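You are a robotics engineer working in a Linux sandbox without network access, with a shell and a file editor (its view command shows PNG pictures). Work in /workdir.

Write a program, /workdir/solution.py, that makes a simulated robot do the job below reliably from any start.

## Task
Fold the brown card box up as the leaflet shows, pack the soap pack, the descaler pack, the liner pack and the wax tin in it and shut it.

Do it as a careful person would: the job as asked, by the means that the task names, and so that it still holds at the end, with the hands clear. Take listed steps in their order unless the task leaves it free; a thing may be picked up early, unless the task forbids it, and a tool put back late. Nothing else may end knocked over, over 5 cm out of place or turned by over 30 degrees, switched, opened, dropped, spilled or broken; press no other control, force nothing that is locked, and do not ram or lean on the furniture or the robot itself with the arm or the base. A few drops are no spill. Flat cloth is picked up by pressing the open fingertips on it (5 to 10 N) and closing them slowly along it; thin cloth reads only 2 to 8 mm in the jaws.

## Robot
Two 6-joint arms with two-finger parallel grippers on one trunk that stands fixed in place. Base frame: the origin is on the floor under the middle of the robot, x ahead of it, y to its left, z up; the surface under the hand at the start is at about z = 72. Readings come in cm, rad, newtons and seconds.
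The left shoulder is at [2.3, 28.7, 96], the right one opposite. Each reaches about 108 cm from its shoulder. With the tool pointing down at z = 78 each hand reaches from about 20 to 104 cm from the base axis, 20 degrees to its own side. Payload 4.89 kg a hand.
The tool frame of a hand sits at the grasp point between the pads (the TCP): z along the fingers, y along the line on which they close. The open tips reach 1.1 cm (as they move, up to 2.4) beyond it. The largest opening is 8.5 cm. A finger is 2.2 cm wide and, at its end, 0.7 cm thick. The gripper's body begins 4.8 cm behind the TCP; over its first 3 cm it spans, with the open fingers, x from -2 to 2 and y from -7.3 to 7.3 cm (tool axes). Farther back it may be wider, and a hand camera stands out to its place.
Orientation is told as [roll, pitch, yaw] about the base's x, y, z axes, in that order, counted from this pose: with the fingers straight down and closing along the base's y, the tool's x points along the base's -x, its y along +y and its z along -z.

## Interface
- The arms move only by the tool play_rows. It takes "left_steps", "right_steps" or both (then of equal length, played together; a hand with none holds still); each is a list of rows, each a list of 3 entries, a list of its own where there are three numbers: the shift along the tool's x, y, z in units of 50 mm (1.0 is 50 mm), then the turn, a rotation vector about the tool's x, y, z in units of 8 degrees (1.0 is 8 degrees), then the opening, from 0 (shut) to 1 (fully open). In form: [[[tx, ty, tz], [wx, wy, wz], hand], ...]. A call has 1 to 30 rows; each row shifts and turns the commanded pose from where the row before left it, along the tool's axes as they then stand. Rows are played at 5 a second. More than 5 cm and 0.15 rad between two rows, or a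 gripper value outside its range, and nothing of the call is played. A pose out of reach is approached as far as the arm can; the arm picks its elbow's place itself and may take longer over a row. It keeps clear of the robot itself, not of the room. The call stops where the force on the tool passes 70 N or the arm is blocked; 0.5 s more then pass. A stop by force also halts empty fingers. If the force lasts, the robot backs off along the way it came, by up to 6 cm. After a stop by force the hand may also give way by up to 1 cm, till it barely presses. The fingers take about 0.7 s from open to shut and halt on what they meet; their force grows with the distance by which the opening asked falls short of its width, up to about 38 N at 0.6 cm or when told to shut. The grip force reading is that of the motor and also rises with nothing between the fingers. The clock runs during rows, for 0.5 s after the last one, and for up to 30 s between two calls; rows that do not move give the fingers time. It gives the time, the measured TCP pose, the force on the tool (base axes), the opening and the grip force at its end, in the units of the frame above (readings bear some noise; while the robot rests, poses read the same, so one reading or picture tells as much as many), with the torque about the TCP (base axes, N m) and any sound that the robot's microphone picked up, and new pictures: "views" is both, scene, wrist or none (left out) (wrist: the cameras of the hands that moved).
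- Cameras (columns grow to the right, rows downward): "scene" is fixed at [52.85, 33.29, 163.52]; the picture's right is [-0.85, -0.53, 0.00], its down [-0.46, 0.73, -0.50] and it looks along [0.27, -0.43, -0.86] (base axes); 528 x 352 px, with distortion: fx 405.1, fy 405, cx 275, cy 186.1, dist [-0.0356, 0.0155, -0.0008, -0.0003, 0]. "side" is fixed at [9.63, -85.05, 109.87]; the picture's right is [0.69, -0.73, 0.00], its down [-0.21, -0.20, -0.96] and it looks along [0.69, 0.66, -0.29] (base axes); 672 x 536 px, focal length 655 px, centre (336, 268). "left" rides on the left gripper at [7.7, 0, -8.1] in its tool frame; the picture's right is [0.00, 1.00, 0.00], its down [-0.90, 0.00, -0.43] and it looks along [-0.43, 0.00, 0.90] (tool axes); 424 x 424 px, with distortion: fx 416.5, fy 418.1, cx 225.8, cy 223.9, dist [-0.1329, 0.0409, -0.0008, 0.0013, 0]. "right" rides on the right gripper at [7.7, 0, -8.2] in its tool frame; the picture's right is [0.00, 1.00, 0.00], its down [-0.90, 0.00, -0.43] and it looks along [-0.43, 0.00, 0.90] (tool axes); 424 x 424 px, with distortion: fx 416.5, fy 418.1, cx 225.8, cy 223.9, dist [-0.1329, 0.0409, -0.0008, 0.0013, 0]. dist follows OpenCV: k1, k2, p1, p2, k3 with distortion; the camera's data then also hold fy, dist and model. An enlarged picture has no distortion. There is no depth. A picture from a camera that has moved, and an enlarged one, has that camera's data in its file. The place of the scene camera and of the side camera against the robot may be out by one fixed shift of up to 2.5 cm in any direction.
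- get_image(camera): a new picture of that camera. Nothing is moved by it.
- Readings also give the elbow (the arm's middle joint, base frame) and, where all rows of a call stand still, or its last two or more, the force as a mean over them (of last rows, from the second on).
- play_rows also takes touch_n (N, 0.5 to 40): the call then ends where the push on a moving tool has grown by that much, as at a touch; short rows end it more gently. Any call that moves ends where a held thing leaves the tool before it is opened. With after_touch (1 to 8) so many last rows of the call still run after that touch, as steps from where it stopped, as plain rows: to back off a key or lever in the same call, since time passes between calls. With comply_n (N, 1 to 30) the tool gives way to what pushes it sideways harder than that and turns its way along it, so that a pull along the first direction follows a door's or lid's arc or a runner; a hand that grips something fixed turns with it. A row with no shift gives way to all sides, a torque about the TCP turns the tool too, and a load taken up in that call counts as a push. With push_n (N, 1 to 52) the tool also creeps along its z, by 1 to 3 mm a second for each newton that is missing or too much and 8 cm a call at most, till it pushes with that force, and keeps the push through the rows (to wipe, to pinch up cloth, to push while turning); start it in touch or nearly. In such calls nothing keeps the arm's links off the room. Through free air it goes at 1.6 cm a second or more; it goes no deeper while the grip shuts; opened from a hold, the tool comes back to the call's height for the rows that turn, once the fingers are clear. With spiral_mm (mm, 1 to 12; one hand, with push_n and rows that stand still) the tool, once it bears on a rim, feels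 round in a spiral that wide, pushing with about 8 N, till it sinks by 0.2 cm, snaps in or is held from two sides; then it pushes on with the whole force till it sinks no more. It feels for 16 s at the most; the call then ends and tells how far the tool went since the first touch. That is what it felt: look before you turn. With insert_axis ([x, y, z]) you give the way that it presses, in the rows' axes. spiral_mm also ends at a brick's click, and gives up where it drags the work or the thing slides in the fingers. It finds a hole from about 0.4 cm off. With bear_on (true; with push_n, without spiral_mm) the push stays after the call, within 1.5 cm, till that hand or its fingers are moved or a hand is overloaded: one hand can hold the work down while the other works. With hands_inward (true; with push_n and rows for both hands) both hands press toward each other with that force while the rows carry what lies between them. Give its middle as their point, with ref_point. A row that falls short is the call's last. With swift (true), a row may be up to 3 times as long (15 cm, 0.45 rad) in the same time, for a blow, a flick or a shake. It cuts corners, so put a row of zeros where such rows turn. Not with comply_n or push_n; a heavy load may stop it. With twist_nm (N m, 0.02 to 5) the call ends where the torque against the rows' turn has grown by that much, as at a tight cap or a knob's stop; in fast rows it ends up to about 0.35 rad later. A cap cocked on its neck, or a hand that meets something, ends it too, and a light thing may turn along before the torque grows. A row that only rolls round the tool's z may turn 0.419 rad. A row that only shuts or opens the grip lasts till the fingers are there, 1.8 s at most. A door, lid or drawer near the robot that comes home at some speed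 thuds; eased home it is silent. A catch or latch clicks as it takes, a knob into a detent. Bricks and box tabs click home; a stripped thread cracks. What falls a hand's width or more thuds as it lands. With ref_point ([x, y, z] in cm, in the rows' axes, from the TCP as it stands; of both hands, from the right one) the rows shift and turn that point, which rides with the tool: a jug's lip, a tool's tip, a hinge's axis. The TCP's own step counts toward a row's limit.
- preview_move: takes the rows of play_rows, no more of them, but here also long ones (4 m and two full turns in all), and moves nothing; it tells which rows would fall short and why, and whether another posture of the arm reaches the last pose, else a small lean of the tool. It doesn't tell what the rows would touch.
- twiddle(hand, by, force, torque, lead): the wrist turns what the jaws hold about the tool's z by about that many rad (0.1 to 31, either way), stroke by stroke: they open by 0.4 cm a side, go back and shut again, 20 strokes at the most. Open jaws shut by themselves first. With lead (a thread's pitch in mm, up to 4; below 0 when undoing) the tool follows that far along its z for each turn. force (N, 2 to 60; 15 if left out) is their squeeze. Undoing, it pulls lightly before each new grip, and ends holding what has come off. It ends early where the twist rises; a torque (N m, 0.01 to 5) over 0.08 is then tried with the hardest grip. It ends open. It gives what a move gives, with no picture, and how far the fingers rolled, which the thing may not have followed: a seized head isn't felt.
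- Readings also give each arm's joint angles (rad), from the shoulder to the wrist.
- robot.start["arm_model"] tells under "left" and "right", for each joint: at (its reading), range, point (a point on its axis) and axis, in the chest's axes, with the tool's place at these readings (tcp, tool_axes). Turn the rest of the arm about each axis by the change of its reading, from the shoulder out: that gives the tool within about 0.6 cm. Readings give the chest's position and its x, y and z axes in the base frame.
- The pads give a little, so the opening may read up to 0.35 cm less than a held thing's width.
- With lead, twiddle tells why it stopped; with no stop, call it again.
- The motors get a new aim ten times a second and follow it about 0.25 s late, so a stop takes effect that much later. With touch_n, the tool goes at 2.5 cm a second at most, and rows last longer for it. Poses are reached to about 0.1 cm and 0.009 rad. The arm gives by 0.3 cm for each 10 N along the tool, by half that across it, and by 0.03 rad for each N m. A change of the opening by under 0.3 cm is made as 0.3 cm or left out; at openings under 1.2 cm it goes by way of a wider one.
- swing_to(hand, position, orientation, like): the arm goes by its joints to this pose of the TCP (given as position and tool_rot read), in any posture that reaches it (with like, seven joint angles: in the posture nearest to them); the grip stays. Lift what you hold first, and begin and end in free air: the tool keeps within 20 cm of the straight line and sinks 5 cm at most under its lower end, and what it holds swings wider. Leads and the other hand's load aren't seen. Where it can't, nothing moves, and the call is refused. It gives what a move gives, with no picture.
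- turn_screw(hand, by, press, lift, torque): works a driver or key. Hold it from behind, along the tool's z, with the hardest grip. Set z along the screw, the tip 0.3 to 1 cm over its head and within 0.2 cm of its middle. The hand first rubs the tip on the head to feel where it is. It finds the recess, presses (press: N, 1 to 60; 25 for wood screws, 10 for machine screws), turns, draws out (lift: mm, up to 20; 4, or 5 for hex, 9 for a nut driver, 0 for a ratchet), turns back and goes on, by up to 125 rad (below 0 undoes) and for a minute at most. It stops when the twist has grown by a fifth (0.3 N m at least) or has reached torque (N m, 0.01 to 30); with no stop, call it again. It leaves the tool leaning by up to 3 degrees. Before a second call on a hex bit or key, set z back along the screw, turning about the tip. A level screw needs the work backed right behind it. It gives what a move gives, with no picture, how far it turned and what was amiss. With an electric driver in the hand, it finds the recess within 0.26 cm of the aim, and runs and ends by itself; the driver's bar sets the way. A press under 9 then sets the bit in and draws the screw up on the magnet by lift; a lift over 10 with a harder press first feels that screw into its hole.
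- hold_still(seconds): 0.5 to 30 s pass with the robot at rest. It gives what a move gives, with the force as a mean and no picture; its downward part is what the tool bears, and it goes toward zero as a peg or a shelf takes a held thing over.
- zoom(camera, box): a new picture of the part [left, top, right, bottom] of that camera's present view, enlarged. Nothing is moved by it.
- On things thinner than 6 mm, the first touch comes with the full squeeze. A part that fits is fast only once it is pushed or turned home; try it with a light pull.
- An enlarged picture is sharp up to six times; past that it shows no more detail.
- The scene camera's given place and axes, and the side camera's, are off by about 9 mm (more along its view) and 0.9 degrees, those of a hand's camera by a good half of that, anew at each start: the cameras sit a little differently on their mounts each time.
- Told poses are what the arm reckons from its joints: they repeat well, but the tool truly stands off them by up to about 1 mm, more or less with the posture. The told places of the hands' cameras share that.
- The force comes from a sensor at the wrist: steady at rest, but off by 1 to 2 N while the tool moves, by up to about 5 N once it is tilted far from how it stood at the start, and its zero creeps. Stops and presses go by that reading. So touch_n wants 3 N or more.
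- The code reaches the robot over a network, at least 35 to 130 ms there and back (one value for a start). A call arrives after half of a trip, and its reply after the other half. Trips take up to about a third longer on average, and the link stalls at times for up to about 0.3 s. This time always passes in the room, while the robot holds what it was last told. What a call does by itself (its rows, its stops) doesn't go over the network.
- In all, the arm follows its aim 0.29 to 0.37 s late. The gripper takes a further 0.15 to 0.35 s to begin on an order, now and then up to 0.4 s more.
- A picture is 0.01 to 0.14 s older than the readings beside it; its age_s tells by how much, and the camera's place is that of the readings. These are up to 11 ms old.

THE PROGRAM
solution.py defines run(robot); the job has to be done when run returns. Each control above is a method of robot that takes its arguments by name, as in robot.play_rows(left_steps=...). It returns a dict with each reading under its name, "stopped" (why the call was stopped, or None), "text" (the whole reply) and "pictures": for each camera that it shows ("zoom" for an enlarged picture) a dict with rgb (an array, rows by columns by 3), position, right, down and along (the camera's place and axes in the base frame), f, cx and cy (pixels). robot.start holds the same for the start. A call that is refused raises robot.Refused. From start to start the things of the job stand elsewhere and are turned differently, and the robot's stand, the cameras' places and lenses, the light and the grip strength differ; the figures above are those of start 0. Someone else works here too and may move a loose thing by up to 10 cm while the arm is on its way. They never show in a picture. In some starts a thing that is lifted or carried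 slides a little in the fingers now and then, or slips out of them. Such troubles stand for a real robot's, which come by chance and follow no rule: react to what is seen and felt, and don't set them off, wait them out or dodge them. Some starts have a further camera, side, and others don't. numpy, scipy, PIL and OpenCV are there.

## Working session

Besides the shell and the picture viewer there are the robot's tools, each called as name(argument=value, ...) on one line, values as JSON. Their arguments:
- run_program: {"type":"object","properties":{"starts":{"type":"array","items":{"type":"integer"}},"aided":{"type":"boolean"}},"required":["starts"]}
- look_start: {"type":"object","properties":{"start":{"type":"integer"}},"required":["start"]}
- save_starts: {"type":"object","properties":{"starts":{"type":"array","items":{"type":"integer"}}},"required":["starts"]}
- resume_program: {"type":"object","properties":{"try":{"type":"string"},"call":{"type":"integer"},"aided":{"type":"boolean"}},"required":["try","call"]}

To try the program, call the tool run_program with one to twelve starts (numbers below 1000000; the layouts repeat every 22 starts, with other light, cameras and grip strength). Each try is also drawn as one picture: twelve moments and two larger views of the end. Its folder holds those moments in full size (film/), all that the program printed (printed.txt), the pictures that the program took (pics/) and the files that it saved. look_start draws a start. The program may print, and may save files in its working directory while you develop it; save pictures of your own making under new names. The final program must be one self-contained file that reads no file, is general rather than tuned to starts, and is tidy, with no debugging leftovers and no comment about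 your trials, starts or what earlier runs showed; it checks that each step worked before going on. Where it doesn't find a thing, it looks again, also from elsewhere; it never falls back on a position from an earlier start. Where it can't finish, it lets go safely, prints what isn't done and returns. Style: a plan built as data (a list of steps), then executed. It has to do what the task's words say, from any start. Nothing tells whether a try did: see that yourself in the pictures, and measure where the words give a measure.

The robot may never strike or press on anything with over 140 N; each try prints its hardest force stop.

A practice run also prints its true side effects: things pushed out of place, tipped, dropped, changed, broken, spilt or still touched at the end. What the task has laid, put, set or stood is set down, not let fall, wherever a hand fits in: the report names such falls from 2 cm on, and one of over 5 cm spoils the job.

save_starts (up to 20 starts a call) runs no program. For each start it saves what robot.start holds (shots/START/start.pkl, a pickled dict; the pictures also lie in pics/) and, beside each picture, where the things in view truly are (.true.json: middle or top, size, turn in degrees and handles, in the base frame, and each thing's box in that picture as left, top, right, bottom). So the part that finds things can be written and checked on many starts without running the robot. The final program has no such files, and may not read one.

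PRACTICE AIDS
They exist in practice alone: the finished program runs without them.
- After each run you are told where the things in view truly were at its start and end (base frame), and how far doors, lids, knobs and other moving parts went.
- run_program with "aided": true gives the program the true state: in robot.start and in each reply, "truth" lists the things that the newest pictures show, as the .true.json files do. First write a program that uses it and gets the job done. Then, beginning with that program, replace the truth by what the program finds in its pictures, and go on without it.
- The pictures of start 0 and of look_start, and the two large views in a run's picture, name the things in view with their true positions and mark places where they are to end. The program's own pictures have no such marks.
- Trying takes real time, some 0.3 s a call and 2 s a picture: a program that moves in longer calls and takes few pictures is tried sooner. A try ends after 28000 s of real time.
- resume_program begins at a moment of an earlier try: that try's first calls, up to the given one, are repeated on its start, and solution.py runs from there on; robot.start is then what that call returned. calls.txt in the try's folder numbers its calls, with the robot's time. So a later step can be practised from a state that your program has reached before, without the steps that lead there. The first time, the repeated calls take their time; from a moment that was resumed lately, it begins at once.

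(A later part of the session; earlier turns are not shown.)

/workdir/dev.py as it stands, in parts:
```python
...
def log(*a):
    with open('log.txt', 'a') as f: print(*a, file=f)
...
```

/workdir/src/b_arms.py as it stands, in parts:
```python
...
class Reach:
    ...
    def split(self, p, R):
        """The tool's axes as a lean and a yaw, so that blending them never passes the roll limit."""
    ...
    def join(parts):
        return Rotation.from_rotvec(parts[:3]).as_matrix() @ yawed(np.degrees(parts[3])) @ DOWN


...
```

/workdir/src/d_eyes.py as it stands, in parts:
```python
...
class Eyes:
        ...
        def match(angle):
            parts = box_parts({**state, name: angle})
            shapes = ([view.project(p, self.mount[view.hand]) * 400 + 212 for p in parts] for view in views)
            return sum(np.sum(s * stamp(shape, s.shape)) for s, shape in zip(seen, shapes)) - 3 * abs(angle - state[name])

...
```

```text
truly, at the start (base frame, cm): brown card box middle [61.6, -32.6, 72.1], turned 84.0 degrees; soap pack middle [75.6, -8.1, 73.0], turned -140.0 degrees; brown card box inside top [61.5, -32.6, 72.3], turned 84.0 degrees; descaler pack middle [68.2, 4.9, 72.9], turned -147.0 degrees; liner pack middle [87.9, -9.6, 73.0], turned 62.0 degrees; wax tin middle [86.1, -19.4, 72.9], turned 55.0 degrees; lift rod middle [73.4, 24.7, 82.8], turned -90.0 degrees; rod stand middle [73.3, 24.5, 75.0], turned -90.0 degrees; brown card box left side middle [60.5, -43.7, 72.1], turned to -0.0 degrees (shut 90.0, open 0.0); brown card box left back ear middle [49.7, -42.5, 72.1], turned to 0.0 degrees (shut 90.0, open 0.0); yellow tray middle [54.6, 27.0, 73.4], turned -90.0 degrees; brown card box back wall middle [50.8, -31.5, 72.1], turned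 to -0.0 degrees (shut 90.0, open 0.0); brown card box left front ear middle [71.4, -44.8, 72.1], turned to -0.0 degrees (shut 90.0, open 0.0); brown card box left lid wing middle [39.2, -40.4, 72.1], turned to 0.0 degrees (shut 90.0, open 0.0); brown card box front wall middle [72.5, -33.7, 72.1], turned to -0.0 degrees (shut 90.0, open 0.0); pedal pad middle [69.8, 34.5, 72.5], turned -90.0 degrees
truly, at the end (base frame, cm): brown card box middle [59.6, -20.1, 72.2], turned -178.0 degrees; soap pack middle [78.7, -5.0, 73.0], turned 147.0 degrees; brown card box inside top [59.6, -20.3, 72.3], turned -178.0 degrees; descaler pack middle [68.9, 5.0, 72.9], turned -143.0 degrees; liner pack middle [87.9, -9.6, 73.0], turned 62.0 degrees; wax tin middle [86.1, -19.4, 72.9], turned 55.0 degrees; brown card box left back ear middle [65.8, -27.8, 74.7], turned to 92.9 degrees (shut 90.0, open 0.0); brown card box right lid wing middle [50.2, -42.0, 72.1], turned to -0.0 degrees (shut 90.0, open 0.0); brown card box back wall middle [60.0, -31.0, 72.2], turned to -0.0 degrees (shut 90.0, open 0.0); brown card box lid middle [60.3, -41.3, 72.1], turned to 0.0 degrees (shut 90.0, open 0.0); brown card box left lid wing middle [70.4, -41.3, 72.2], turned to 0.2 degrees (shut 90.0, open 0.0); brown card box right back ear middle [53.9, -28.2, 74.7], turned to 92.3 degrees (shut 90.0, open 0.0); brown card box left side middle [68.3, -19.8, 74.6], turned to 88.6 degrees (shut 90.0, open 0.0); brown card box lid flap middle [60.6, -51.2, 72.2], turned to 0.0 degrees (shut 90.0, open 0.0); brown card box right side middle [50.9, -20.4, 74.6], turned to 88.6 degrees (shut 90.0, open 0.0); brown card box wall top middle [59.4, -12.0, 77.1], turned to 79.8 degrees (shut 90.0,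 open 0.0)
truly, parts that move: brown card box left side turns from 90 (shut) to 0 (open) degrees: -0 at the start, -0 to 158.5 on the way, 88.6 at the end; brown card box left back ear turns from 90 (shut) to 0 (open) degrees: 0 at the start, -69.8 to 172 on the way, 92.9 at the end; brown card box back wall turns from 90 (shut) to 0 (open) degrees: -0 at the start, -0.1 to 0.2 on the way, -0 at the end; brown card box left front ear turns from 90 (shut) to 0 (open) degrees: -0 at the start, -69.8 to 141 on the way, 89.9 at the end; brown card box left lid wing turns from 90 (shut) to 0 (open) degrees: 0 at the start, 0 to 0.2 on the way, 0.2 at the end; brown card box front wall turns from 90 (shut) to 0 (open) degrees: -0 at the start, -0.1 to 92.2 on the way, 89.5 at the end; brown card box right back ear turns from 90 (shut) to 0 (open) degrees: 0 at the start, -72.5 to 172 on the way, 92.3 at the end; brown card box right side turns from 90 (shut) to 0 (open) degrees: -0 at the start, -0 to 159.2 on the way, 88.6 at the end
[0] find the box and the four th
  [18] survey err=(0.02,0.10,0.2)
  home [ 58.4 -20. ] edge 39.7 wax  err=[0.1 0.1 0. ] at [ 15.5 -23.    0.9] desc err=[ 0.1 -0.1 -0.3] at [37.9 -2.8  0.9] soap err=[ 0.1 -0.  -0.7] at [ 25.7 -11.4   1. ] line err=[ 0.1  0.1 -0.4] at [ 25.4 -23.8   1. ]
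[18] bring the box to where both 
  [22] take desc err=[ 0.   0.1 -0.2] at [37.8 -2.9  1. ] right tilt 0 w 4.2
  [29] located desc err=[ 0.2  0.  -0.2] at [38.  -3.4  0.9]
  [33] take soap err=[ 0.2  0.1 -0.1] at [ 25.8 -11.3   1. ] left tilt 0 w 4.5
  [40] located soap err=[ 0.1 -0.  -0.1] at [ 29.1 -14.2   1. ]
  [56] seen err=(-0.11,0.01,0.2) rs=58/56
  [67] seen err=(0.05,0.08,-0.2)
[67] size the box up with both ha
  [70] seen err=(0.05,0.05,-0.2)
  [76] seen err=(0.05,0.04,-0.2)
[76] raise the right side
  [88] seen err=(0.03,-0.03,-0.1) rs=83/82 rbe=-35/-36 rfe=-34/-35
[88] raise the left side
  [104] seen err=(0.04,0.03,-0.0) ls=82/81 lbe=-32/-32 lfe=-32/-33
[104] turn the back ears in
  [116] seen err=(-0.04,0.04,0.0) rbe=75/83 lbe=74/87
[116] turn the front ears in
  [128] seen err=(-0.03,0.00,0.0) rs=79/82 rfe=74/80 ls=79/81 lfe=74/79
[128] crease the inner wall
  [141] seen err=(-0.00,0.03,0.3) fw=3/0 iw=78/83
[141] raise the front wall and loc
  [163] seen err=(0.07,0.02,0.4) fw=90/91 wt=80/84 iw=99/95 rs=89/88 rfe=90/90 ls=89/87 lfe=90/90
[163] square the back ears
  [176] seen err=(-0.04,0.02,-0.4) rbe=92/94 lbe=93/93
[176] fold the lid's right wing up
fold the lid's right wing up: the finger does not catch the panel's edge
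  [192] seen err=(-0.03,-0.02,-0.3)
fold the lid's right wing up: the finger does not catch the panel's edge
  [221] seen err=(-0.05,0.03,-0.1)
fold the lid's right wing up: the finger does not catch the panel's edge
GAVE UP
end 246 calls 2635 s sim 578.4

start 20: the program ran to its end; ended at 211 s after 103 calls; force stops 0; side effects: none; picture: runs/046_start20/film.png
truly, at the start (base frame, cm): brown card box middle [77.1, -26.8, 72.1], turned -133.0 degrees; soap pack middle [84.8, 3.9, 73.0], turned 134.0 degrees; brown card box inside top [77.2, -26.9, 72.3], turned -133.0 degrees; descaler pack middle [100.7, 4.4, 72.9], turned 61.0 degrees; liner pack middle [71.0, -2.1, 73.0], turned -8.0 degrees; wax tin middle [84.5, 17.6, 72.9], turned -133.0 degrees; brown card box right front ear middle [61.5, -27.4, 72.1], turned to -0.0 degrees (shut 90.0, open 0.0); brown card box right side middle [69.5, -34.9, 72.1], turned to 0.0 degrees (shut 90.0, open 0.0); brown card box front wall middle [69.1, -19.4, 72.1], turned to -0.0 degrees (shut 90.0, open 0.0); brown card box wall top middle [67.1, -17.5, 72.1], turned to -0.0 degrees (shut 90.0, open 0.0); brown card box inner wall middle [65.1, -15.6, 72.1], turned to 0.0 degrees (shut 90.0, open 0.0); brown card box right back ear middle [77.4, -42.3, 72.1], turned to 0.0 degrees (shut 90.0, open 0.0); lift rod middle [83.4, 34.7, 82.8], turned -90.0 degrees; brown card box back wall middle [85.0, -34.2, 72.1], turned to -0.0 degrees (shut 90.0, open 0.0); brown card box left front ear middle [76.6, -11.2, 72.1], turned to -0.0 degrees (shut 90.0, open 0.0); brown card box left side middle [84.7, -18.7, 72.1], turned to 0.0 degrees (shut 90.0, open 0.0)
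truly, at the end (base frame, cm): brown card box middle [77.5, -27.0, 72.2], turned -133.0 degrees; soap pack middle [84.8, 3.9, 73.0], turned 134.0 degrees; brown card box inside top [77.6, -27.1, 72.3], turned -133.0 degrees; descaler pack middle [100.7, 4.4, 72.9], turned 61.0 degrees; liner pack middle [75.0, 10.9, 73.0], turned 38.0 degrees; wax tin middle [84.5, 17.6, 72.9], turned -133.0 degrees; brown card box right side middle [69.9, -35.1, 72.2], turned to -0.0 degrees (shut 90.0, open 0.0); brown card box front wall middle [69.6, -19.5, 72.2], turned to 0.0 degrees (shut 90.0, open 0.0); brown card box left side middle [85.1, -18.9, 72.2], turned to 0.0 degrees (shut 90.0, open 0.0); brown card box left front ear middle [77.1, -11.4, 72.2], turned to -0.0 degrees (shut 90.0, open 0.0); brown card box wall top middle [67.6, -17.6, 72.2], turned to -0.0 degrees (shut 90.0, open 0.0); brown card box right front ear middle [61.9, -27.6, 72.2], turned to 0.0 degrees (shut 90.0, open 0.0); brown card box right back ear middle [77.8, -42.5, 72.2], turned to 0.0 degrees (shut 90.0, open 0.0); brown card box inner wall middle [65.6, -15.8, 72.2], turned to -0.0 degrees (shut 90.0, open 0.0); brown card box back wall middle [85.4, -34.5, 72.2], turned to 0.0 degrees (shut 90.0, open 0.0); brown card box left back ear middle [93.0, -26.3, 72.2], turned to 0.0 degrees (shut 90.0, open 0.0)
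truly, parts that move: brown card box right front ear turns from 90 (shut) to 0 (open) degrees: -0 at the start, -0 to -0 on the way, 0 at the end; brown card box right side turns from 90 (shut) to 0 (open) degrees: 0 at the start, 0 to 0 on the way, -0 at the end; brown card box front wall turns from 90 (shut) to 0 (open) degrees: -0 at the start, -0 to -0 on the way, 0 at the end; brown card box wall top turns from 90 (shut) to 0 (open) degrees: -0 at the start, -0 to -0 on the way, -0 at the end; brown card box inner wall turns from 90 (shut) to 0 (open) degrees: 0 at the start, 0 to 0 on the way, -0 at the end; brown card box right back ear turns from 90 (shut) to 0 (open) degrees: 0 at the start, 0 to 0 on the way, 0 at the end; brown card box back wall turns from 90 (shut) to 0 (open) degrees: -0 at the start, -0 to -0 on the way, 0 at the end; brown card box left front ear turns from 90 (shut) to 0 (open) degrees: -0 at the start, -0 to -0 on the way, -0 at the end
[0] find the box and the four th
  [18] survey err=(-0.10,0.08,-0.0)
  home [ 65.4 -16. ] edge 49.7 wax  err=[0.  0.1 0. ] at [-37.5 -24.8   0.9] desc err=[-0.1  0.1 -0.7] at [-38.9  -3.9   0.9] soap err=[-0.1  0.1 -0.3] at [-27.7 -15.2   1. ] line err=[ 0.   0.1 -0.1] at [-13.9 -21.2   1. ]
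[18] bring the box to where both 
  [22] take line err=[ 0.  -0.1  0.1] at [-14.  -21.3   1. ] right tilt 0 w 4.4
  [29] located line err=[ 0.   0.1 -0.5] at [-26.1 -27.1   1. ]
bring the box to where both hands reach it: the finger does not catch the panel's edge
  [47] seen err=(-0.12,0.01,-0.1)
bring the box to where both hands reach it: the finger does not catch the panel's edge
  [77] seen err=(-0.07,0.05,-0.2)
bring the box to where both hands reach it: the finger does not catch the panel's edge
GAVE UP
end 103 calls 1374 s sim 211.2

start 1: the program ran to its end; ended at 1069 s after 418 calls; force stops 0; side effects: none; picture: runs/046_start1/film.png
truly, at the start (base frame, cm): brown card box middle [87.0, -21.6, 72.1], turned 165.0 degrees; soap pack middle [87.3, 23.4, 73.0], turned -46.0 degrees; brown card box inside top [87.0, -21.8, 72.3], turned 165.0 degrees; descaler pack middle [72.5, 2.0, 72.9], turned -104.0 degrees; liner pack middle [91.1, 10.1, 73.0], turned 64.0 degrees; wax tin middle [63.6, 8.2, 72.9], turned -126.0 degrees; lift rod middle [83.4, 44.7, 82.8], turned -90.0 degrees; brown card box right lid wing middle [71.6, -39.7, 72.1], turned to 0.0 degrees (shut 90.0, open 0.0); brown card box right back ear middle [73.5, -29.1, 72.1], turned to 0.0 degrees (shut 90.0, open 0.0); brown card box lid middle [81.4, -42.1, 72.1], turned to 0.0 degrees (shut 90.0, open 0.0); rod stand middle [83.3, 44.5, 75.0], turned -90.0 degrees; yellow tray middle [64.6, 47.0, 73.4], turned -90.0 degrees; brown card box back wall middle [84.2, -32.1, 72.1], turned to -0.0 degrees (shut 90.0, open 0.0); brown card box right side middle [76.3, -18.7, 72.1], turned to 0.0 degrees (shut 90.0, open 0.0); brown card box lid flap middle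 [78.8, -51.6, 72.1], turned to 0.0 degrees (shut 90.0, open 0.0); cloth clip middle [81.3, -60.0, 73.0], turned -90.0 degrees
truly, at the end (base frame, cm): brown card box middle [68.1, -15.5, 72.1], turned -177.0 degrees; soap pack middle [64.6, -13.0, 73.3], turned -87.0 degrees; brown card box inside top [68.1, -15.7, 72.3], turned -177.0 degrees; descaler pack middle [71.5, -19.0, 73.2], turned 2.0 degrees; liner pack middle [71.0, -12.7, 73.3], turned -87.0 degrees; wax tin middle [65.1, -19.7, 73.2], turned 149.0 degrees
truly, parts that move: brown card box right lid wing turns from 90 (shut) to 0 (open) degrees: 0 at the start, 0 to 172 on the way, 99.8 at the end; brown card box right back ear turns from 90 (shut) to 0 (open) degrees: 0 at the start, -69.8 to 172 on the way, 90.9 at the end; brown card box lid turns from 90 (shut) to 0 (open) degrees: 0 at the start, -0.9 to 94.6 on the way, 94.6 at the end; brown card box back wall turns from 90 (shut) to 0 (open) degrees: -0 at the start, -0.8 to 90.6 on the way, 87.7 at the end; brown card box right side turns from 90 (shut) to 0 (open) degrees: 0 at the start, 0 to 158.4 on the way, 89.6 at the end; brown card box lid flap turns from 90 (shut) to 0 (open) degrees: 0 at the start, 0 to 104.2 on the way, 85.1 at the end; brown card box right front ear turns from 90 (shut) to 0 (open) degrees: -0 at the start, -69.8 to 142 on the way, 89.6 at the end; brown card box front wall turns from 90 (shut) to 0 (open) degrees: -0 at the start, -0.1 to 90.7 on the way, 89.5 at the end
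  0.9]
  [33] take desc err=[ 0.   0.2 -0.7] at [ 20.1 -19.1   1. ] left tilt 0 w 4.2
  [40] located desc err=[-0.1  0.  -0.6] at [ 15.2 -25.7   0.9]
  [47] seen err=(-0.13,-0.20,0.4)
  [64] seen err=(-0.15,-0.25,-0.5) ls=61/61
  [75] seen err=(-0.02,-0.07,0.0)
[75] size the box up with both ha
  [78] seen err=(-0.01,-0.07,0.0)
  [84] seen err=(0.09,-0.07,-0.2)
[84] raise the right side
raise the right side: the finger does not catch the panel's edge
  [100] seen err=(-0.04,-0.18,-0.2)
  [129] seen err=(-0.03,-0.19,-0.1) rs=83/82 rbe=-33/-36 rfe=-33/-35
[129] raise the left side
  [140] seen err=(0.04,-0.18,-0.1) ls=83/82 lbe=-32/-33 lfe=-32/-32
[140] turn the back ears in
  [153] seen err=(-0.01,-0.12,-0.1) rbe=74/92 lbe=74/86
[153] turn the front ears in
  [165] seen err=(-0.02,-0.13,-0.1) rs=79/82 rfe=74/81 ls=79/82 lfe=75/85
[165] crease the inner wall
crease the inner wall: the finger does not catch the panel's edge
  [179] seen err=(0.01,-0.10,-0.6)
crease the inner wall: the finger does not catch the panel's edge
  [205] seen err=(0.05,-0.13,-0.2) iw=0/-5
  [230] seen err=(-0.04,-0.17,0.2) fw=5/2 iw=79/79
[230] raise the front wall and loc
  [253] seen err=(-0.05,-0.20,-0.3) fw=90/93 wt=79/84 iw=100/95 rs=89/88 rfe=90/90 ls=89/87 lfe=90/90
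[253] square the back ears
  [265] seen err=(-0.07,-0.12,0.3) rbe=93/94 lbe=93/94
[265] fold the lid's right wing up
  [281] seen err=(-0.12,-0.16,-0.0) rw=100/100
[281] fold the lid's left wing up
  [296] seen err=(-0.09,-0.17,-0.0) lw=100/98
[296] fold the lid's flap up
  [311] seen err=(-0.10,-0.19,-0.1) flap=47/45
[311] pack the wax tin
  [315] take wax  err=[-0.   0.1  0. ] at [  3.3 -30.7   0.9] left tilt 0 w 5.4
  [326] seen err=(-0.09,-0.20,-0.2)
[326] pack the descaler pack
  [330] take desc err=[-0.   0.   0.7] at [-12.4 -22.    1. ] left tilt 0 w 4.2
  [342] seen err=(-0.12,-0.21,-0.1)
[342] pack the soap pack
  [346] take soap err=[0.1 0.1 0.5] at [-21.4 -38.    1. ] left tilt 0 w 4.5
  [357] seen err=(-0.09,-0.16,-0.1)
[357] pack the liner pack
  [362] take line err=[-0.1 -0.1 -0.4] at [-24.8 -24.4   1. ] left tilt 20 w 4.4
  [369] located line err=[ 0.2 -0.1 -1. ] at [-20.4 -25.8   1. ]
  [373] take line err=[0.  0.1 0.3] at [-20.4 -25.7   1. ] left tilt 0 w 4.4
  [384] seen err=(-0.09,-0.17,-0.2)
[384] lift the lid
  [397] seen err=(-0.03,-0.12,-0.4) bw=0/18
[397] shut the lid
  [417] seen err=(-0.08,-0.16,-0.4) bw=88/90 lid=95/93 flap=85/86
[417] take the hands away
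end 418 calls 3722 s sim 1068.6
```

```bash
cd /workdir; sed -n '/== crease the inner/,+14p' runs/046_start4/log.txt | cut -c1-220; echo; sed -n '/== crease the inner/,+14p' runs/046_start13/log.txt | cut -c1-220; echo;  sed -n '/== raise the right side/,+16p' runs/046_start19/log.txt | cut -c1-220; echo;  sed -n '/== raise the right side/,+14p' runs/046_start13/log.txt | cut -c1-220; echo; sed -n '/== raise the left side/,+18p' runs/046_start13/log.txt | cut -c1-220; diff <(sed -n '/^def raise_edge/,/^def raise_side/p' src_045/g_steps.py) <(sed -n '/^def raise_edge/,/^def raise_side/p' src/g_steps.py)
```

```text
== crease the inner wall
119 t=295 14rows |r [0.01 4.97 2.01] F[0 0 0] g=0.0/16  
120 image {'camera': 'left'}
   fit box 0.67 {'x': 0.04, 'y': -0.07, 'yaw': 0.02}
121 t=298 11rows |r [-0.03  4.99  0.69] F[10 -4 41] g=0.0/11  
122 t=304 21rows |l [  0.01 -20.18   1.06] F[ 0 -1  0] g=0.0/16 |r [-0.1   4.99  0.67] F[ 8 -2 44] g=0.0/11  
123 t=306 6rows |l [ -0.04 -19.09   0.22] F[ 0 -3  4] g=0.0/16 |r [-0.12  4.99  0.67] F[ 8 -2 43] g=0.0/11  
124 t=308 6rows |l [ -0.13 -18.45   0.22] F[ 1 -6 10] g=0.0/11 |r [-0.14  5.    0.66] F[ 8  7 42] g=0.0/10  
125 t=310 6rows |l [ -0.14 -18.03   0.22] F[ 1 -6 10] g=0.0/11 |r [-0.15  4.95  0.68] F[ 9 18 41] g=0.0/11  
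126 t=312 6rows |l [ -0.11 -17.54   0.23] F[ 0 -6 10] g=0.0/11 |r [-0.23  4.7   0.65] F[ 6 20 40] g=0.0/11  
127 t=314 6rows |l [ -0.1  -17.05   0.23] F[ 0 -6 10] g=0.0/11 |r [-0.29  4.43  0.67] F[ 5 20 40] g=0.0/11  box[-0.2 -0.2  0.1] 
128 t=317 11rows |l [ -0.1  -17.     7.29] F[ 0 -1 -1] g=0.0/16 |r [-0.33  4.27  0.68] F[ 4 15 41] g=0.0/11  box[-0.2 -0.4  0.1] 
129 t=320 11rows |l [ -0.11 -17.02   7.24] F[ 0 -1 -1] g=0.0/16 |r [-0.32  7.12  7.08] F[ 0  0 -1] g=0.0/16  
130 t=325 20rows  
131 image {'camera': 'left'}

== crease the inner wall
120 t=292 14rows |r [0.02 4.88 1.98] F[1 0 0] g=0.0/17  
121 image {'camera': 'left'}
   fit box 0.64 {'x': -0.03, 'y': 0.07, 'yaw': -0.02}
122 t=295 11rows |r [-0.01  4.89  0.73] F[10 -1 38] g=0.0/14  
123 t=301 21rows |l [ -0.   -20.32   1.05] F[-1  0  0] g=0.0/14 |r [-0.1   4.88  0.73] F[ 8 -1 38] g=0.0/14  
124 t=303 6rows |l [  0.02 -19.31   0.02] F[ 2 -6  2] g=0.0/15 |r [-0.12  4.89  0.73] F[ 7 -1 37] g=0.0/14  
125 t=305 6rows |l [ -0.   -19.12   0.02] F[  4 -21   8] g=0.0/14 |r [-0.15  4.91  0.72] F[ 6  8 37] g=0.0/14  
126 t=308 14rows |l [ -0.05 -16.21   4.35] F[ 3 -9 14] g=0.0/14 |r [-0.18  4.97  0.74] F[ 4  0 36] g=0.0/14 iw=61 wt=6 box[-0.2 -0.   0.3] 
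127 t=311 8rows |l [  0.03 -20.14   1.04] F[0 0 0] g=0.0/15 |r [-0.19  4.97  0.74] F[ 4  0 37] g=0.0/14 iw=28 wt=0 
128 t=316 24rows |l [ -0.04 -11.26   1.71] F[ 0 -3  2] g=0.0/15 |r [-0.22  5.04  0.73] F[ 3  1 37] g=0.0/14 iw=148 lfe=80 rfe=80 wt=10 
129 t=318 8rows |l [  0.01 -17.2    8.94] F[0 0 0] g=0.0/14 |r [-0.22  5.04  0.73] F[ 3  2 37] g=0.0/14 fw=2 iw=77 lfe=74 rfe=74 wt=1 
130 t=324 22rows  
131 image {'camera': 'left'}
132 image {'camera': 'right'}

== raise the right side
81 t=195 30rows |l [-3.89 -3.12  1.89] F[-1  0  1] g=0.0/32  
82 t=196 1rows |l [-3.88 -3.12  1.91] F[0 0 1] g=0.0/32  
83 image {'camera': 'right'}
   fit box 0.89 {'x': 0.02, 'y': 0.06, 'yaw': -0.02}
84 t=198 10rows |l [-3.95 -3.08  0.84] F[11 -7 33] g=0.0/32  
85 t=200 5rows |l [-3.96 -3.08  0.85] F[14 -8 41] g=0.0/31  
86 t=204 17rows |l [-3.98 -3.07  0.85] F[13 -8 41] g=0.0/32 |r [15.41 -2.98  1.01] F[-1 -1  0] g=0.0/31  
87 t=206 6rows |l [-3.99 -3.06  0.85] F[12 -8 41] g=0.0/31 |r [13.88 -3.03  0.08] F[1 0 1] g=0.0/32  
88 t=208 6rows |l [-3.99 -3.06  0.85] F[ 1 -4 38] g=0.0/31 |r [13.3  -3.04  0.23] F[ 8  0 13] g=0.0/32  
89 t=210 6rows |l [-3.98 -3.06  0.85] F[-7 -1 36] g=0.0/30 |r [12.91 -3.07  0.24] F[ 7  0 13] g=0.0/31  
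90 t=212 6rows |l [-3.93 -3.07  0.83] F[-14  -1  35] g=0.0/31 |r [12.54 -3.08  0.24] F[ 8 -1 14] g=0.0/31  
91 t=213 6rows |l [-3.71 -3.04  0.86] F[-16   0  33] g=0.0/31 |r [12.08 -3.05  0.24] F[ 7 -1 13] g=0.0/31  
92 t=216 11rows |l [-3.54 -6.87  6.79] F[1 1 0] g=0.0/32 |r [12.03 -3.04  0.24] F[ 5 -1 12] g=0.0/31  box[-0.3  0.  -0.6] 
93 t=219 11rows |l [-3.56 -6.84  6.8 ] F[ 0  0 -1] g=0.0/31 |r [11.96 -3.05  7.16] F[0 0 0] g=0.0/31  
94 t=223 16rows  
95 image {'camera': 'left'}

== raise the right side
67 t=154 30rows |l [-4.01 -2.99  2.07] F[1 0 1] g=0.0/20  
68 t=155 1rows |l [-4.   -2.99  2.08] F[1 0 1] g=0.0/19  
69 image {'camera': 'right'}
   fit box 0.88 {'x': 0.04, 'y': -0.1, 'yaw': -0.07}
70 t=158 11rows |l [-4.03 -3.01  0.84] F[10 -4 32] g=0.0/14  
71 t=160 5rows |l [-4.04 -3.    0.83] F[12 -5 40] g=0.0/14  
72 t=165 17rows |l [-4.06 -2.99  0.83] F[11 -4 40] g=0.0/14 |r [15.14 -3.02  1.06] F[0 0 0] g=0.0/18  
73 t=171 30rows |l [-4.12 -2.99  0.83] F[ 8 -5 39] g=0.0/14 |r [ 5.21 -3.02  1.87] F[10  3 22] g=0.0/18 rbe=-61 rfe=-61 rs=156 
74 t=172 1rows |l [-4.12 -2.99  0.83] F[ 9 -5 39] g=0.0/14 |r [ 5.13 -3.03  1.73] F[ 2  2 12] g=0.0/18 rbe=-72 rfe=-72 rs=159 
75 t=175 11rows |l [-4.13 -2.98  0.83] F[ 9 -5 40] g=0.0/14 |r [12.68 -2.99 12.06] F[1 0 0] g=0.0/18 rbe=-34 rfe=-34 rs=83 
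76 t=180 18rows  box[-0.  -0.1  0.5] 
77 image {'camera': 'left'}
78 image {'camera': 'right'}
   fit box 0.97 {'x': 0.05, 'y': -0.04, 'yaw': 0.12}

== raise the left side
79 t=184 13rows |l [ 3.92 -3.    2.02] F[1 0 1] g=0.0/14  
80 image {'camera': 'right'}
   fit box 0.85 {'x': 0.07, 'y': -0.04, 'yaw': -0.06}
81 t=187 11rows |l [ 3.94 -2.99  0.83] F[11 -4 36] g=0.0/14  
82 t=189 4rows |l [ 3.93 -2.98  0.83] F[12 -4 41] g=0.0/14  
83 t=194 17rows |l [ 3.91 -2.97  0.83] F[10 -5 41] g=0.0/14 |r [-15.14  -3.14   1.04] F[0 0 0] g=0.0/19  
84 t=196 6rows |l [ 3.91 -2.97  0.83] F[ 9 -5 40] g=0.0/14 |r [-14.12  -2.98   0.07] F[-5  2  2] g=0.0/19  
85 t=197 6rows |l [ 3.84 -2.98  0.87] F[19 -7 43] g=0.0/14 |r [-13.97  -2.93   0.09] F[-18  -1   4] g=0.0/19  
86 t=199 6rows |l [ 3.84 -2.97  0.87] F[19 -6 43] g=0.0/14 |r [-13.96  -2.93   0.09] F[-20  -1   3] g=0.0/20  
87 t=203 14rows |l [ 3.84 -2.97  0.87] F[ 8 -2 40] g=0.0/13 |r [-10.93  -2.95   4.61] F[-9 -2 10] g=0.0/19 ls=68 
88 t=205 8rows |l [ 3.83 -2.97  0.87] F[ 8 -3 41] g=0.0/14 |r [-14.98  -3.     1.09] F[0 0 0] g=0.0/19 ls=32 
89 t=212 30rows |l [ 3.82 -2.97  0.87] F[ 7 -2 40] g=0.0/14 |r [-5.66 -2.93  2.15] F[-6  1 20] g=0.0/19 lbe=-41 lfe=-41 ls=151 
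90 t=213 1rows |l [ 3.82 -2.97  0.87] F[ 7 -2 40] g=0.0/14 |r [-5.43 -2.96  1.69] F[-2  1 14] g=0.0/19 lbe=-68 lfe=-68 ls=158 
91 t=216 11rows |l [ 3.81 -2.96  0.87] F[ 7 -2 40] g=0.0/14 |r [-12.66  -3.    12.03] F[0 0 0] g=0.0/19 lbe=-32 lfe=-32 ls=82 
92 t=221 18rows  
93 image {'camera': 'left'}
94 image {'camera': 'right'}
   fit box 0.92 {'x': 0.04, 'y': 0.05, 'yaw': 0.09}
10c10,12
<         arms.go(hand, finger(edge + 0.8, -0.15), step=0.4)
---
>         # A push from the shoulder's side digs the fingertip into the table; one from the far side lifts it.
>         far = out @ unit((arms.aim[hand].p - arms.reach[hand].shoulder) * (1, 1, 0))
>         arms.go(hand, *(finger(edge + away, -0.02 - 0.12 * far) for away in (0.8, -0.2)), step=0.4)
12c14,15
<             arms.move({hand: [finger(edge - 0.1 - depth, -0.15, 4), STILL], holder: [Pose(held.p + brace * out)]}, step=0.4)
---
>             arms.move({hand: [finger(edge - 0.1 - depth, -0.28 - 0.14 * far, 3), STILL],
>                        holder: [Pose(held.p + brace * out)]}, step=0.4)
14c17
<             if abs(lack) < 2.5:
---
>             if -7 < lack < 2.5:
```

```bash
cd /workdir; cat > t_edge.py <<'E'
import re,glob,sys,numpy as np
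pat=re.compile(r'\|([lr]) \[([^\]]*)\] F\[([^\]]*)\] g=([-\d.]+)')
for d in sorted(sum((glob.glob(f'runs/{a}') for a in sys.argv[1:]),[])):
    title='';seq=[];res=[]
    for l in open(d+'/log.txt'):
        if l.startswith('=='): title=l[3:].strip()
        m=[(h,np.array(p.split(),float),np.array(f.split(),float),float(g)) for h,p,f,g in pat.findall(l)]
        low=[x for x in m if x[1][2]<0.45 and x[3]<0.2]
        if low and len(m)==2:
            h,p,f,g=low[0];ax=0 if abs(p[0])>10 else 1;s=np.sign(p[ax]);edge=13.5 if ax==0 and p[1]<10 else 12.15 if ax==0 else 18.6 if s<0 else 33.1
            if abs(abs(p[ax])-edge)<3.5: seq.append(f'{abs(p[ax])-.65-edge:+.2f},z{p[2]:+.2f},F{f[ax]*s:.0f}/{f[2]:.0f}'+('!' if 'stopped' in l else ''));tag=f'{h}{"uv"[ax]}{s:+.0f}{"W" if edge==12.15 else ""}';continue
        if seq and re.match(r'\d+ t=',l):
            ok=bool(re.search(r'[a-z]=[3-7]\d',l.split('g=')[-1]))
            print(d[5:].replace('_start','s'),tag,'OK  ' if ok else 'MISS',' '.join(seq));seq=[]
E
python3 t_edge.py '045_*' | sort -k2,2 -s
```

```text
045s0 lv-1 OK   +0.75,z-0.03,F1/5 -0.19,z-0.01,F21/7
045s1 lv-1 OK   +0.87,z+0.03,F-0/1 -0.10,z+0.03,F21/6
045s14 lv-1 OK   +0.79,z-0.02,F2/4 -0.08,z-0.01,F24/8
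045s15 lv-1 OK   +0.85,z+0.02,F1/3 -0.19,z+0.03,F18/7 -0.22,z+0.03,F20/8
045s17 lv-1 OK   +0.84,z+0.07,F2/5 -0.12,z+0.09,F21/8
045s2 lv-1 OK   +0.83,z+0.06,F-1/3 -0.19,z+0.03,F18/6 -0.24,z+0.03,F22/6
045s20 lv-1 OK   +0.85,z+0.02,F2/3 -0.23,z+0.04,F17/6 -0.31,z+0.03,F21/6
045s3 lv-1 OK   +0.82,z-0.01,F2/5 -0.18,z+0.02,F22/7
045s5 lv-1 OK   +0.91,z+0.03,F1/3 -0.11,z+0.05,F21/6
045s7 lv-1 OK   +0.83,z+0.01,F1/1 -0.09,z+0.00,F22/5
045s8 lv-1 OK   +0.84,z-0.07,F-0/2 -0.07,z-0.06,F19/4 -0.13,z-0.08,F21/3
045s0 ru+1 OK   +0.75,z+0.00,F3/5 -0.38,z-0.01,F19/10 -0.39,z-0.01,F20/9
045s1 ru+1 OK   +0.78,z-0.01,F3/5 -0.21,z+0.03,F22/10
045s14 ru+1 OK   +0.84,z-0.03,F3/6 -0.12,z-0.02,F21/13
045s15 ru+1 OK   +0.83,z+0.00,F2/6 -0.31,z+0.01,F21/9
045s17 ru+1 OK   +0.81,z+0.05,F4/6 -0.29,z+0.05,F19/11 -0.30,z+0.05,F21/12
045s2 ru+1 OK   +0.72,z+0.01,F-1/3 -0.25,z+0.13,F22/0
045s3 ru+1 OK   +0.76,z-0.01,F1/4 -0.23,z-0.03,F21/10
045s5 ru+1 OK   +0.63,z-0.02,F1/5 -0.31,z-0.01,F22/8
045s15 ru+1W MISS -0.06,z+0.00,F0/3! -0.05,z+0.00,F1/3
045s15 ru+1W MISS +0.01,z+0.00,F2/5! +0.01,z+0.00,F2/5
045s2 ru+1W OK   +0.81,z+0.00,F2/4 -0.04,z+0.00,F25/10 -0.05,z+0.00,F25/10 -0.05,z+0.00,F21/9
045s20 ru+1W OK   -0.03,z-0.07,F25/10 -0.04,z-0.07,F22/9
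045s3 ru+1W MISS +0.38,z-0.02,F1/3! +0.39,z-0.02,F1/2
045s5 ru+1W OK   +0.81,z-0.01,F1/5 -0.01,z-0.01,F26/12 -0.02,z-0.01,F25/11 -0.01,z-0.02,F21/10
045s0 ru-1 OK   +0.79,z+0.00,F1/4 -0.07,z+0.21,F22/0
045s15 ru-1 OK   +0.79,z+0.01,F-2/3 -0.25,z+0.03,F16/-1 -0.30,z+0.10,F21/0
045s17 ru-1 OK   +0.77,z+0.06,F2/5 -0.18,z+0.09,F19/3 -0.19,z+0.09,F20/3
045s2 ru-1 OK   +0.82,z+0.00,F-0/5 -0.14,z+0.11,F22/0
045s20 ru-1 MISS +0.84,z-0.08,F-0/2 +0.03,z+0.28,F26/1 -0.82,z+0.19,F-1/6 -1.33,z+0.19,F3/5 -1.86,z+0.22,F3/5 -1.86,z+0.21,F-0/8
045s20 ru-1 OK   +0.82,z-0.08,F-0/1 +0.01,z+0.27,F25/0 +0.01,z+0.27,F25/0 +0.04,z+0.22,F21/1
045s3 ru-1 OK   +0.95,z+0.00,F2/3 -0.22,z+0.01,F15/5 -0.25,z-0.01,F20/4
045s5 ru-1 OK   +0.84,z-0.04,F-0/4 -0.15,z+0.02,F19/0 -0.18,z+0.03,F21/-1
045s7 ru-1 OK   +0.82,z+0.00,F-1/5 -0.30,z+0.05,F18/0 -0.31,z+0.05,F19/1 -0.36,z+0.07,F23/1
045s8 ru-1 OK   +0.84,z+0.00,F-1/1 +0.00,z+0.26,F22/0
045s2 ru-1W OK   +0.76,z+0.01,F-0/3 -0.19,z+0.15,F21/0
045s20 ru-1W OK   +0.75,z-0.08,F-0/2 -0.23,z+0.03,F20/0
045s0 rv+1 OK   +0.84,z-0.01,F2/5 -0.15,z-0.01,F18/3 -0.18,z-0.01,F21/2
045s2 rv+1 OK   +0.77,z+0.02,F-1/5 -0.12,z+0.01,F22/3
045s20 rv+1 OK   +0.76,z-0.07,F0/0 -0.10,z-0.06,F21/1
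045s3 rv+1 OK   +0.86,z+0.00,F0/3 -0.24,z-0.01,F18/1 -0.28,z-0.01,F21/0
045s5 rv+1 OK   +0.86,z-0.01,F0/4 -0.26,z-0.04,F17/4 -0.30,z-0.04,F20/4
045s7 rv+1 OK   +0.75,z+0.02,F1/5 -0.13,z+0.02,F20/4
045s8 rv+1 OK   +0.83,z+0.00,F1/4 -0.27,z+0.00,F17/3 -0.30,z+0.00,F20/3
```

```bash
cd /workdir; python3 t_edge.py '046_*' | sort -k2,2 -s | cut -c1-110
```

```text
046s10 lu+1 MISS -0.18,z+0.09,F2/-1 -0.88,z+0.27,F5/8 -1.32,z+0.26,F5/8 -1.83,z+0.27,F6/9 -2.29,z+0.26,F6/8
046s10 lu+1 MISS -0.15,z+0.08,F0/0 -0.77,z+0.25,F6/9 -1.23,z+0.26,F7/10 -1.69,z+0.25,F6/11 -2.06,z+0.24,F7/12
046s10 lu+1 MISS -0.13,z+0.07,F1/0 -0.78,z+0.24,F6/11 -1.20,z+0.27,F7/12 -1.70,z+0.25,F7/11 -2.11,z+0.25,F7/11
046s12 lu+1 MISS -0.11,z+0.08,F1/0 -0.79,z+0.29,F6/10 -1.26,z+0.31,F6/9 -1.66,z+0.30,F7/11 -2.13,z+0.31,F7/10
046s12 lu+1 OK   -0.09,z+0.07,F1/0 -0.34,z+0.04,F16/7 -0.41,z+0.07,F21/8
046s16 lu+1 OK   -0.11,z+0.11,F2/1 -0.33,z+0.10,F21/10
046s21 lu+1 OK   -0.11,z+0.06,F2/-1 -0.29,z+0.04,F17/6 -0.32,z+0.04,F21/6
046s1 lv-1 MISS -0.05,z+0.23,F3/4 -0.72,z+0.27,F5/8 -1.21,z+0.30,F5/8 -1.66,z+0.29,F6/8 -2.10,z+0.29,F6/9
046s1 lv-1 MISS -0.11,z+0.29,F2/3 -0.77,z+0.26,F5/8 -1.16,z+0.28,F6/8 -1.65,z+0.29,F5/8 -2.07,z+0.28,F5/9
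046s1 lv-1 OK   +0.13,z+0.01,F8/1 -0.08,z+0.01,F22/7
046s11 lv-1 MISS -0.17,z+0.25,F2/3 -0.74,z+0.24,F6/10 -1.21,z+0.27,F6/9 -1.70,z+0.26,F6/10 -2.10,z+0.26,F6/9
046s11 lv-1 MISS -0.19,z+0.23,F2/2 -0.79,z+0.24,F6/10 -1.21,z+0.26,F6/10 -1.73,z+0.25,F6/10 -2.11,z+0.28,F6/10
046s11 lv-1 MISS -0.12,z+0.16,F2/2 -0.73,z+0.24,F5/9 -1.19,z+0.26,F6/9 -1.68,z+0.26,F6/9 -2.17,z+0.26,F6/10
046s12 lv-1 OK   +0.05,z+0.04,F7/2 -0.15,z+0.06,F22/9
046s13 lv-1 OK   +0.06,z+0.02,F6/2 -0.13,z+0.02,F21/8
046s16 lv-1 OK   +0.06,z+0.09,F7/2 -0.15,z+0.09,F23/8
046s21 lv-1 OK   -0.04,z+0.03,F7/0 -0.20,z+0.04,F21/8
046s4 lv-1 MISS -0.16,z+0.22,F3/4 -0.80,z+0.22,F6/10 -1.22,z+0.22,F6/10 -1.71,z+0.23,F6/10 -2.20,z+0.23,F6/10
046s4 lv-1 MISS -0.18,z+0.21,F3/3 -0.79,z+0.22,F7/10 -1.18,z+0.24,F7/10 -1.62,z+0.23,F7/10 -2.05,z+0.23,F7/10
046s4 lv-1 MISS -0.15,z+0.23,F2/2 -0.76,z+0.23,F5/8 -1.25,z+0.26,F5/8 -1.70,z+0.24,F5/8 -2.19,z+0.23,F5/8
046s6 lv-1 MISS -0.10,z+0.22,F2/4 -0.76,z+0.23,F6/9 -1.27,z+0.25,F6/9 -1.67,z+0.25,F6/9 -2.10,z+0.27,F6/10
046s6 lv-1 MISS -0.12,z+0.24,F2/3 -0.77,z+0.24,F6/10 -1.23,z+0.25,F6/10 -1.69,z+0.25,F6/10 -2.10,z+0.26,F6/10
046s6 lv-1 MISS -0.17,z+0.21,F2/4 -0.81,z+0.24,F6/10 -1.26,z+0.25,F6/10 -1.71,z+0.24,F6/10 -2.20,z+0.22,F6/10
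046s1 ru+1 MISS -0.16,z+0.24,F3/3 -0.73,z+0.25,F8/13 -1.11,z+0.25,F8/13 -1.51,z+0.24,F8/14 -1.94,z+0.26,F8/13 
046s1 ru+1 OK   -0.09,z+0.03,F4/1 -0.28,z+0.01,F19/10 -0.28,z+0.01,F19/10 -0.30,z+0.01,F22/10
046s18 ru+1 MISS -0.08,z+0.23,F4/5 -0.70,z+0.26,F8/14 -1.07,z+0.27,F8/14 -1.47,z+0.25,F9/14 -1.91,z+0.26,F8/13
046s18 ru+1 MISS -0.16,z+0.27,F4/6 -0.77,z+0.26,F9/13 -1.15,z+0.27,F9/14 -1.53,z+0.26,F9/14 -1.91,z+0.27,F8/13
046s18 ru+1 MISS +0.00,z+0.25,F4/6 -0.62,z+0.26,F9/14 -0.97,z+0.28,F9/14 -1.39,z+0.27,F9/14 -1.73,z+0.27,F8/13
046s19 ru+1 MISS -0.27,z+0.08,F1/1 -0.85,z+0.23,F8/13 -1.24,z+0.24,F7/13 -1.61,z+0.24,F8/14 -2.07,z+0.24,F7/13
046s19 ru+1 MISS -0.21,z+0.05,F2/0 -0.87,z+0.23,F7/12 -1.26,z+0.27,F7/13 -1.72,z+0.26,F7/12 -2.20,z+0.25,F7/11
046s19 ru+1 MISS -0.22,z+0.12,F1/1 -0.80,z+0.24,F7/13 -1.19,z+0.23,F7/14 -1.66,z+0.23,F7/13 -2.07,z+0.25,F7/13
046s20 ru+1 MISS -2.27,z+0.18,F5/10
046s20 ru+1 MISS -2.27,z+0.21,F5/11
046s20 ru+1 MISS -2.18,z+0.19,F6/12
046s6 ru+1 OK   -0.18,z+0.03,F2/1 -0.38,z+0.05,F18/11 -0.40,z+0.05,F20/12
046s12 ru+1W MISS -0.08,z+0.22,F3/4 -0.65,z+0.24,F8/14 -1.05,z+0.25,F9/14 -1.43,z+0.24,F9/14 -1.86,z+0.25,F9/1
046s12 ru+1W MISS -0.77,z+0.25,F7/11 -1.15,z+0.25,F8/12 -1.59,z+0.25,F7/12 -1.99,z+0.24,F8/13 -2.11,z+0.26,F6/
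046s12 ru+1W MISS -0.09,z+0.22,F2/3 -0.69,z+0.24,F8/13 -1.09,z+0.24,F9/14 -1.50,z+0.25,F9/15 -1.87,z+0.24,F9/1
046s16 ru+1W OK   -0.07,z+0.01,F7/2 -0.25,z+0.01,F23/12
046s21 ru+1W MISS -2.07,z+0.25,F8/14 -2.14,z+0.26,F7/14
046s21 ru+1W MISS -0.21,z+0.22,F3/4 -0.86,z+0.26,F7/13 -1.27,z+0.25,F7/13 -1.76,z+0.25,F7/13 -2.18,z+0.25,F7/1
046s21 ru+1W MISS -2.11,z+0.26,F7/12 -2.15,z+0.26,F6/12
046s11 ru-1 OK   +0.07,z+0.01,F3/3 -0.12,z+0.02,F18/3 -0.12,z+0.02,F18/3 -0.14,z+0.02,F21/2
046s12 ru-1 OK   +0.00,z-0.03,F4/2 -0.15,z-0.02,F18/4 -0.17,z-0.02,F20/3
046s13 ru-1 OK   -0.03,z+0.07,F5/2 -0.18,z+0.09,F18/4 -0.19,z+0.09,F20/3
046s16 ru-1 OK   +0.02,z+0.04,F3/3 -0.16,z+0.04,F16/5 -0.22,z+0.04,F21/4
046s21 ru-1 OK   +0.02,z-0.03,F3/3 -0.13,z-0.01,F17/5 -0.17,z-0.01,F20/4
046s4 ru-1 OK   +0.04,z+0.00,F6/2 -0.13,z+0.01,F20/4
046s16 ru-1W OK   +0.11,z+0.04,F4/4 -0.08,z+0.04,F19/3 -0.09,z+0.04,F20/3
046s1 rv+1 OK   -0.08,z+0.00,F4/2 -0.23,z-0.02,F18/5 -0.25,z-0.02,F20/5
046s13 rv+1 OK   -0.03,z+0.06,F5/4 -0.17,z+0.04,F16/8 -0.21,z+0.04,F20/7
046s16 rv+1 OK   -0.12,z+0.03,F4/3 -0.26,z+0.02,F17/6 -0.31,z+0.02,F20/6
```

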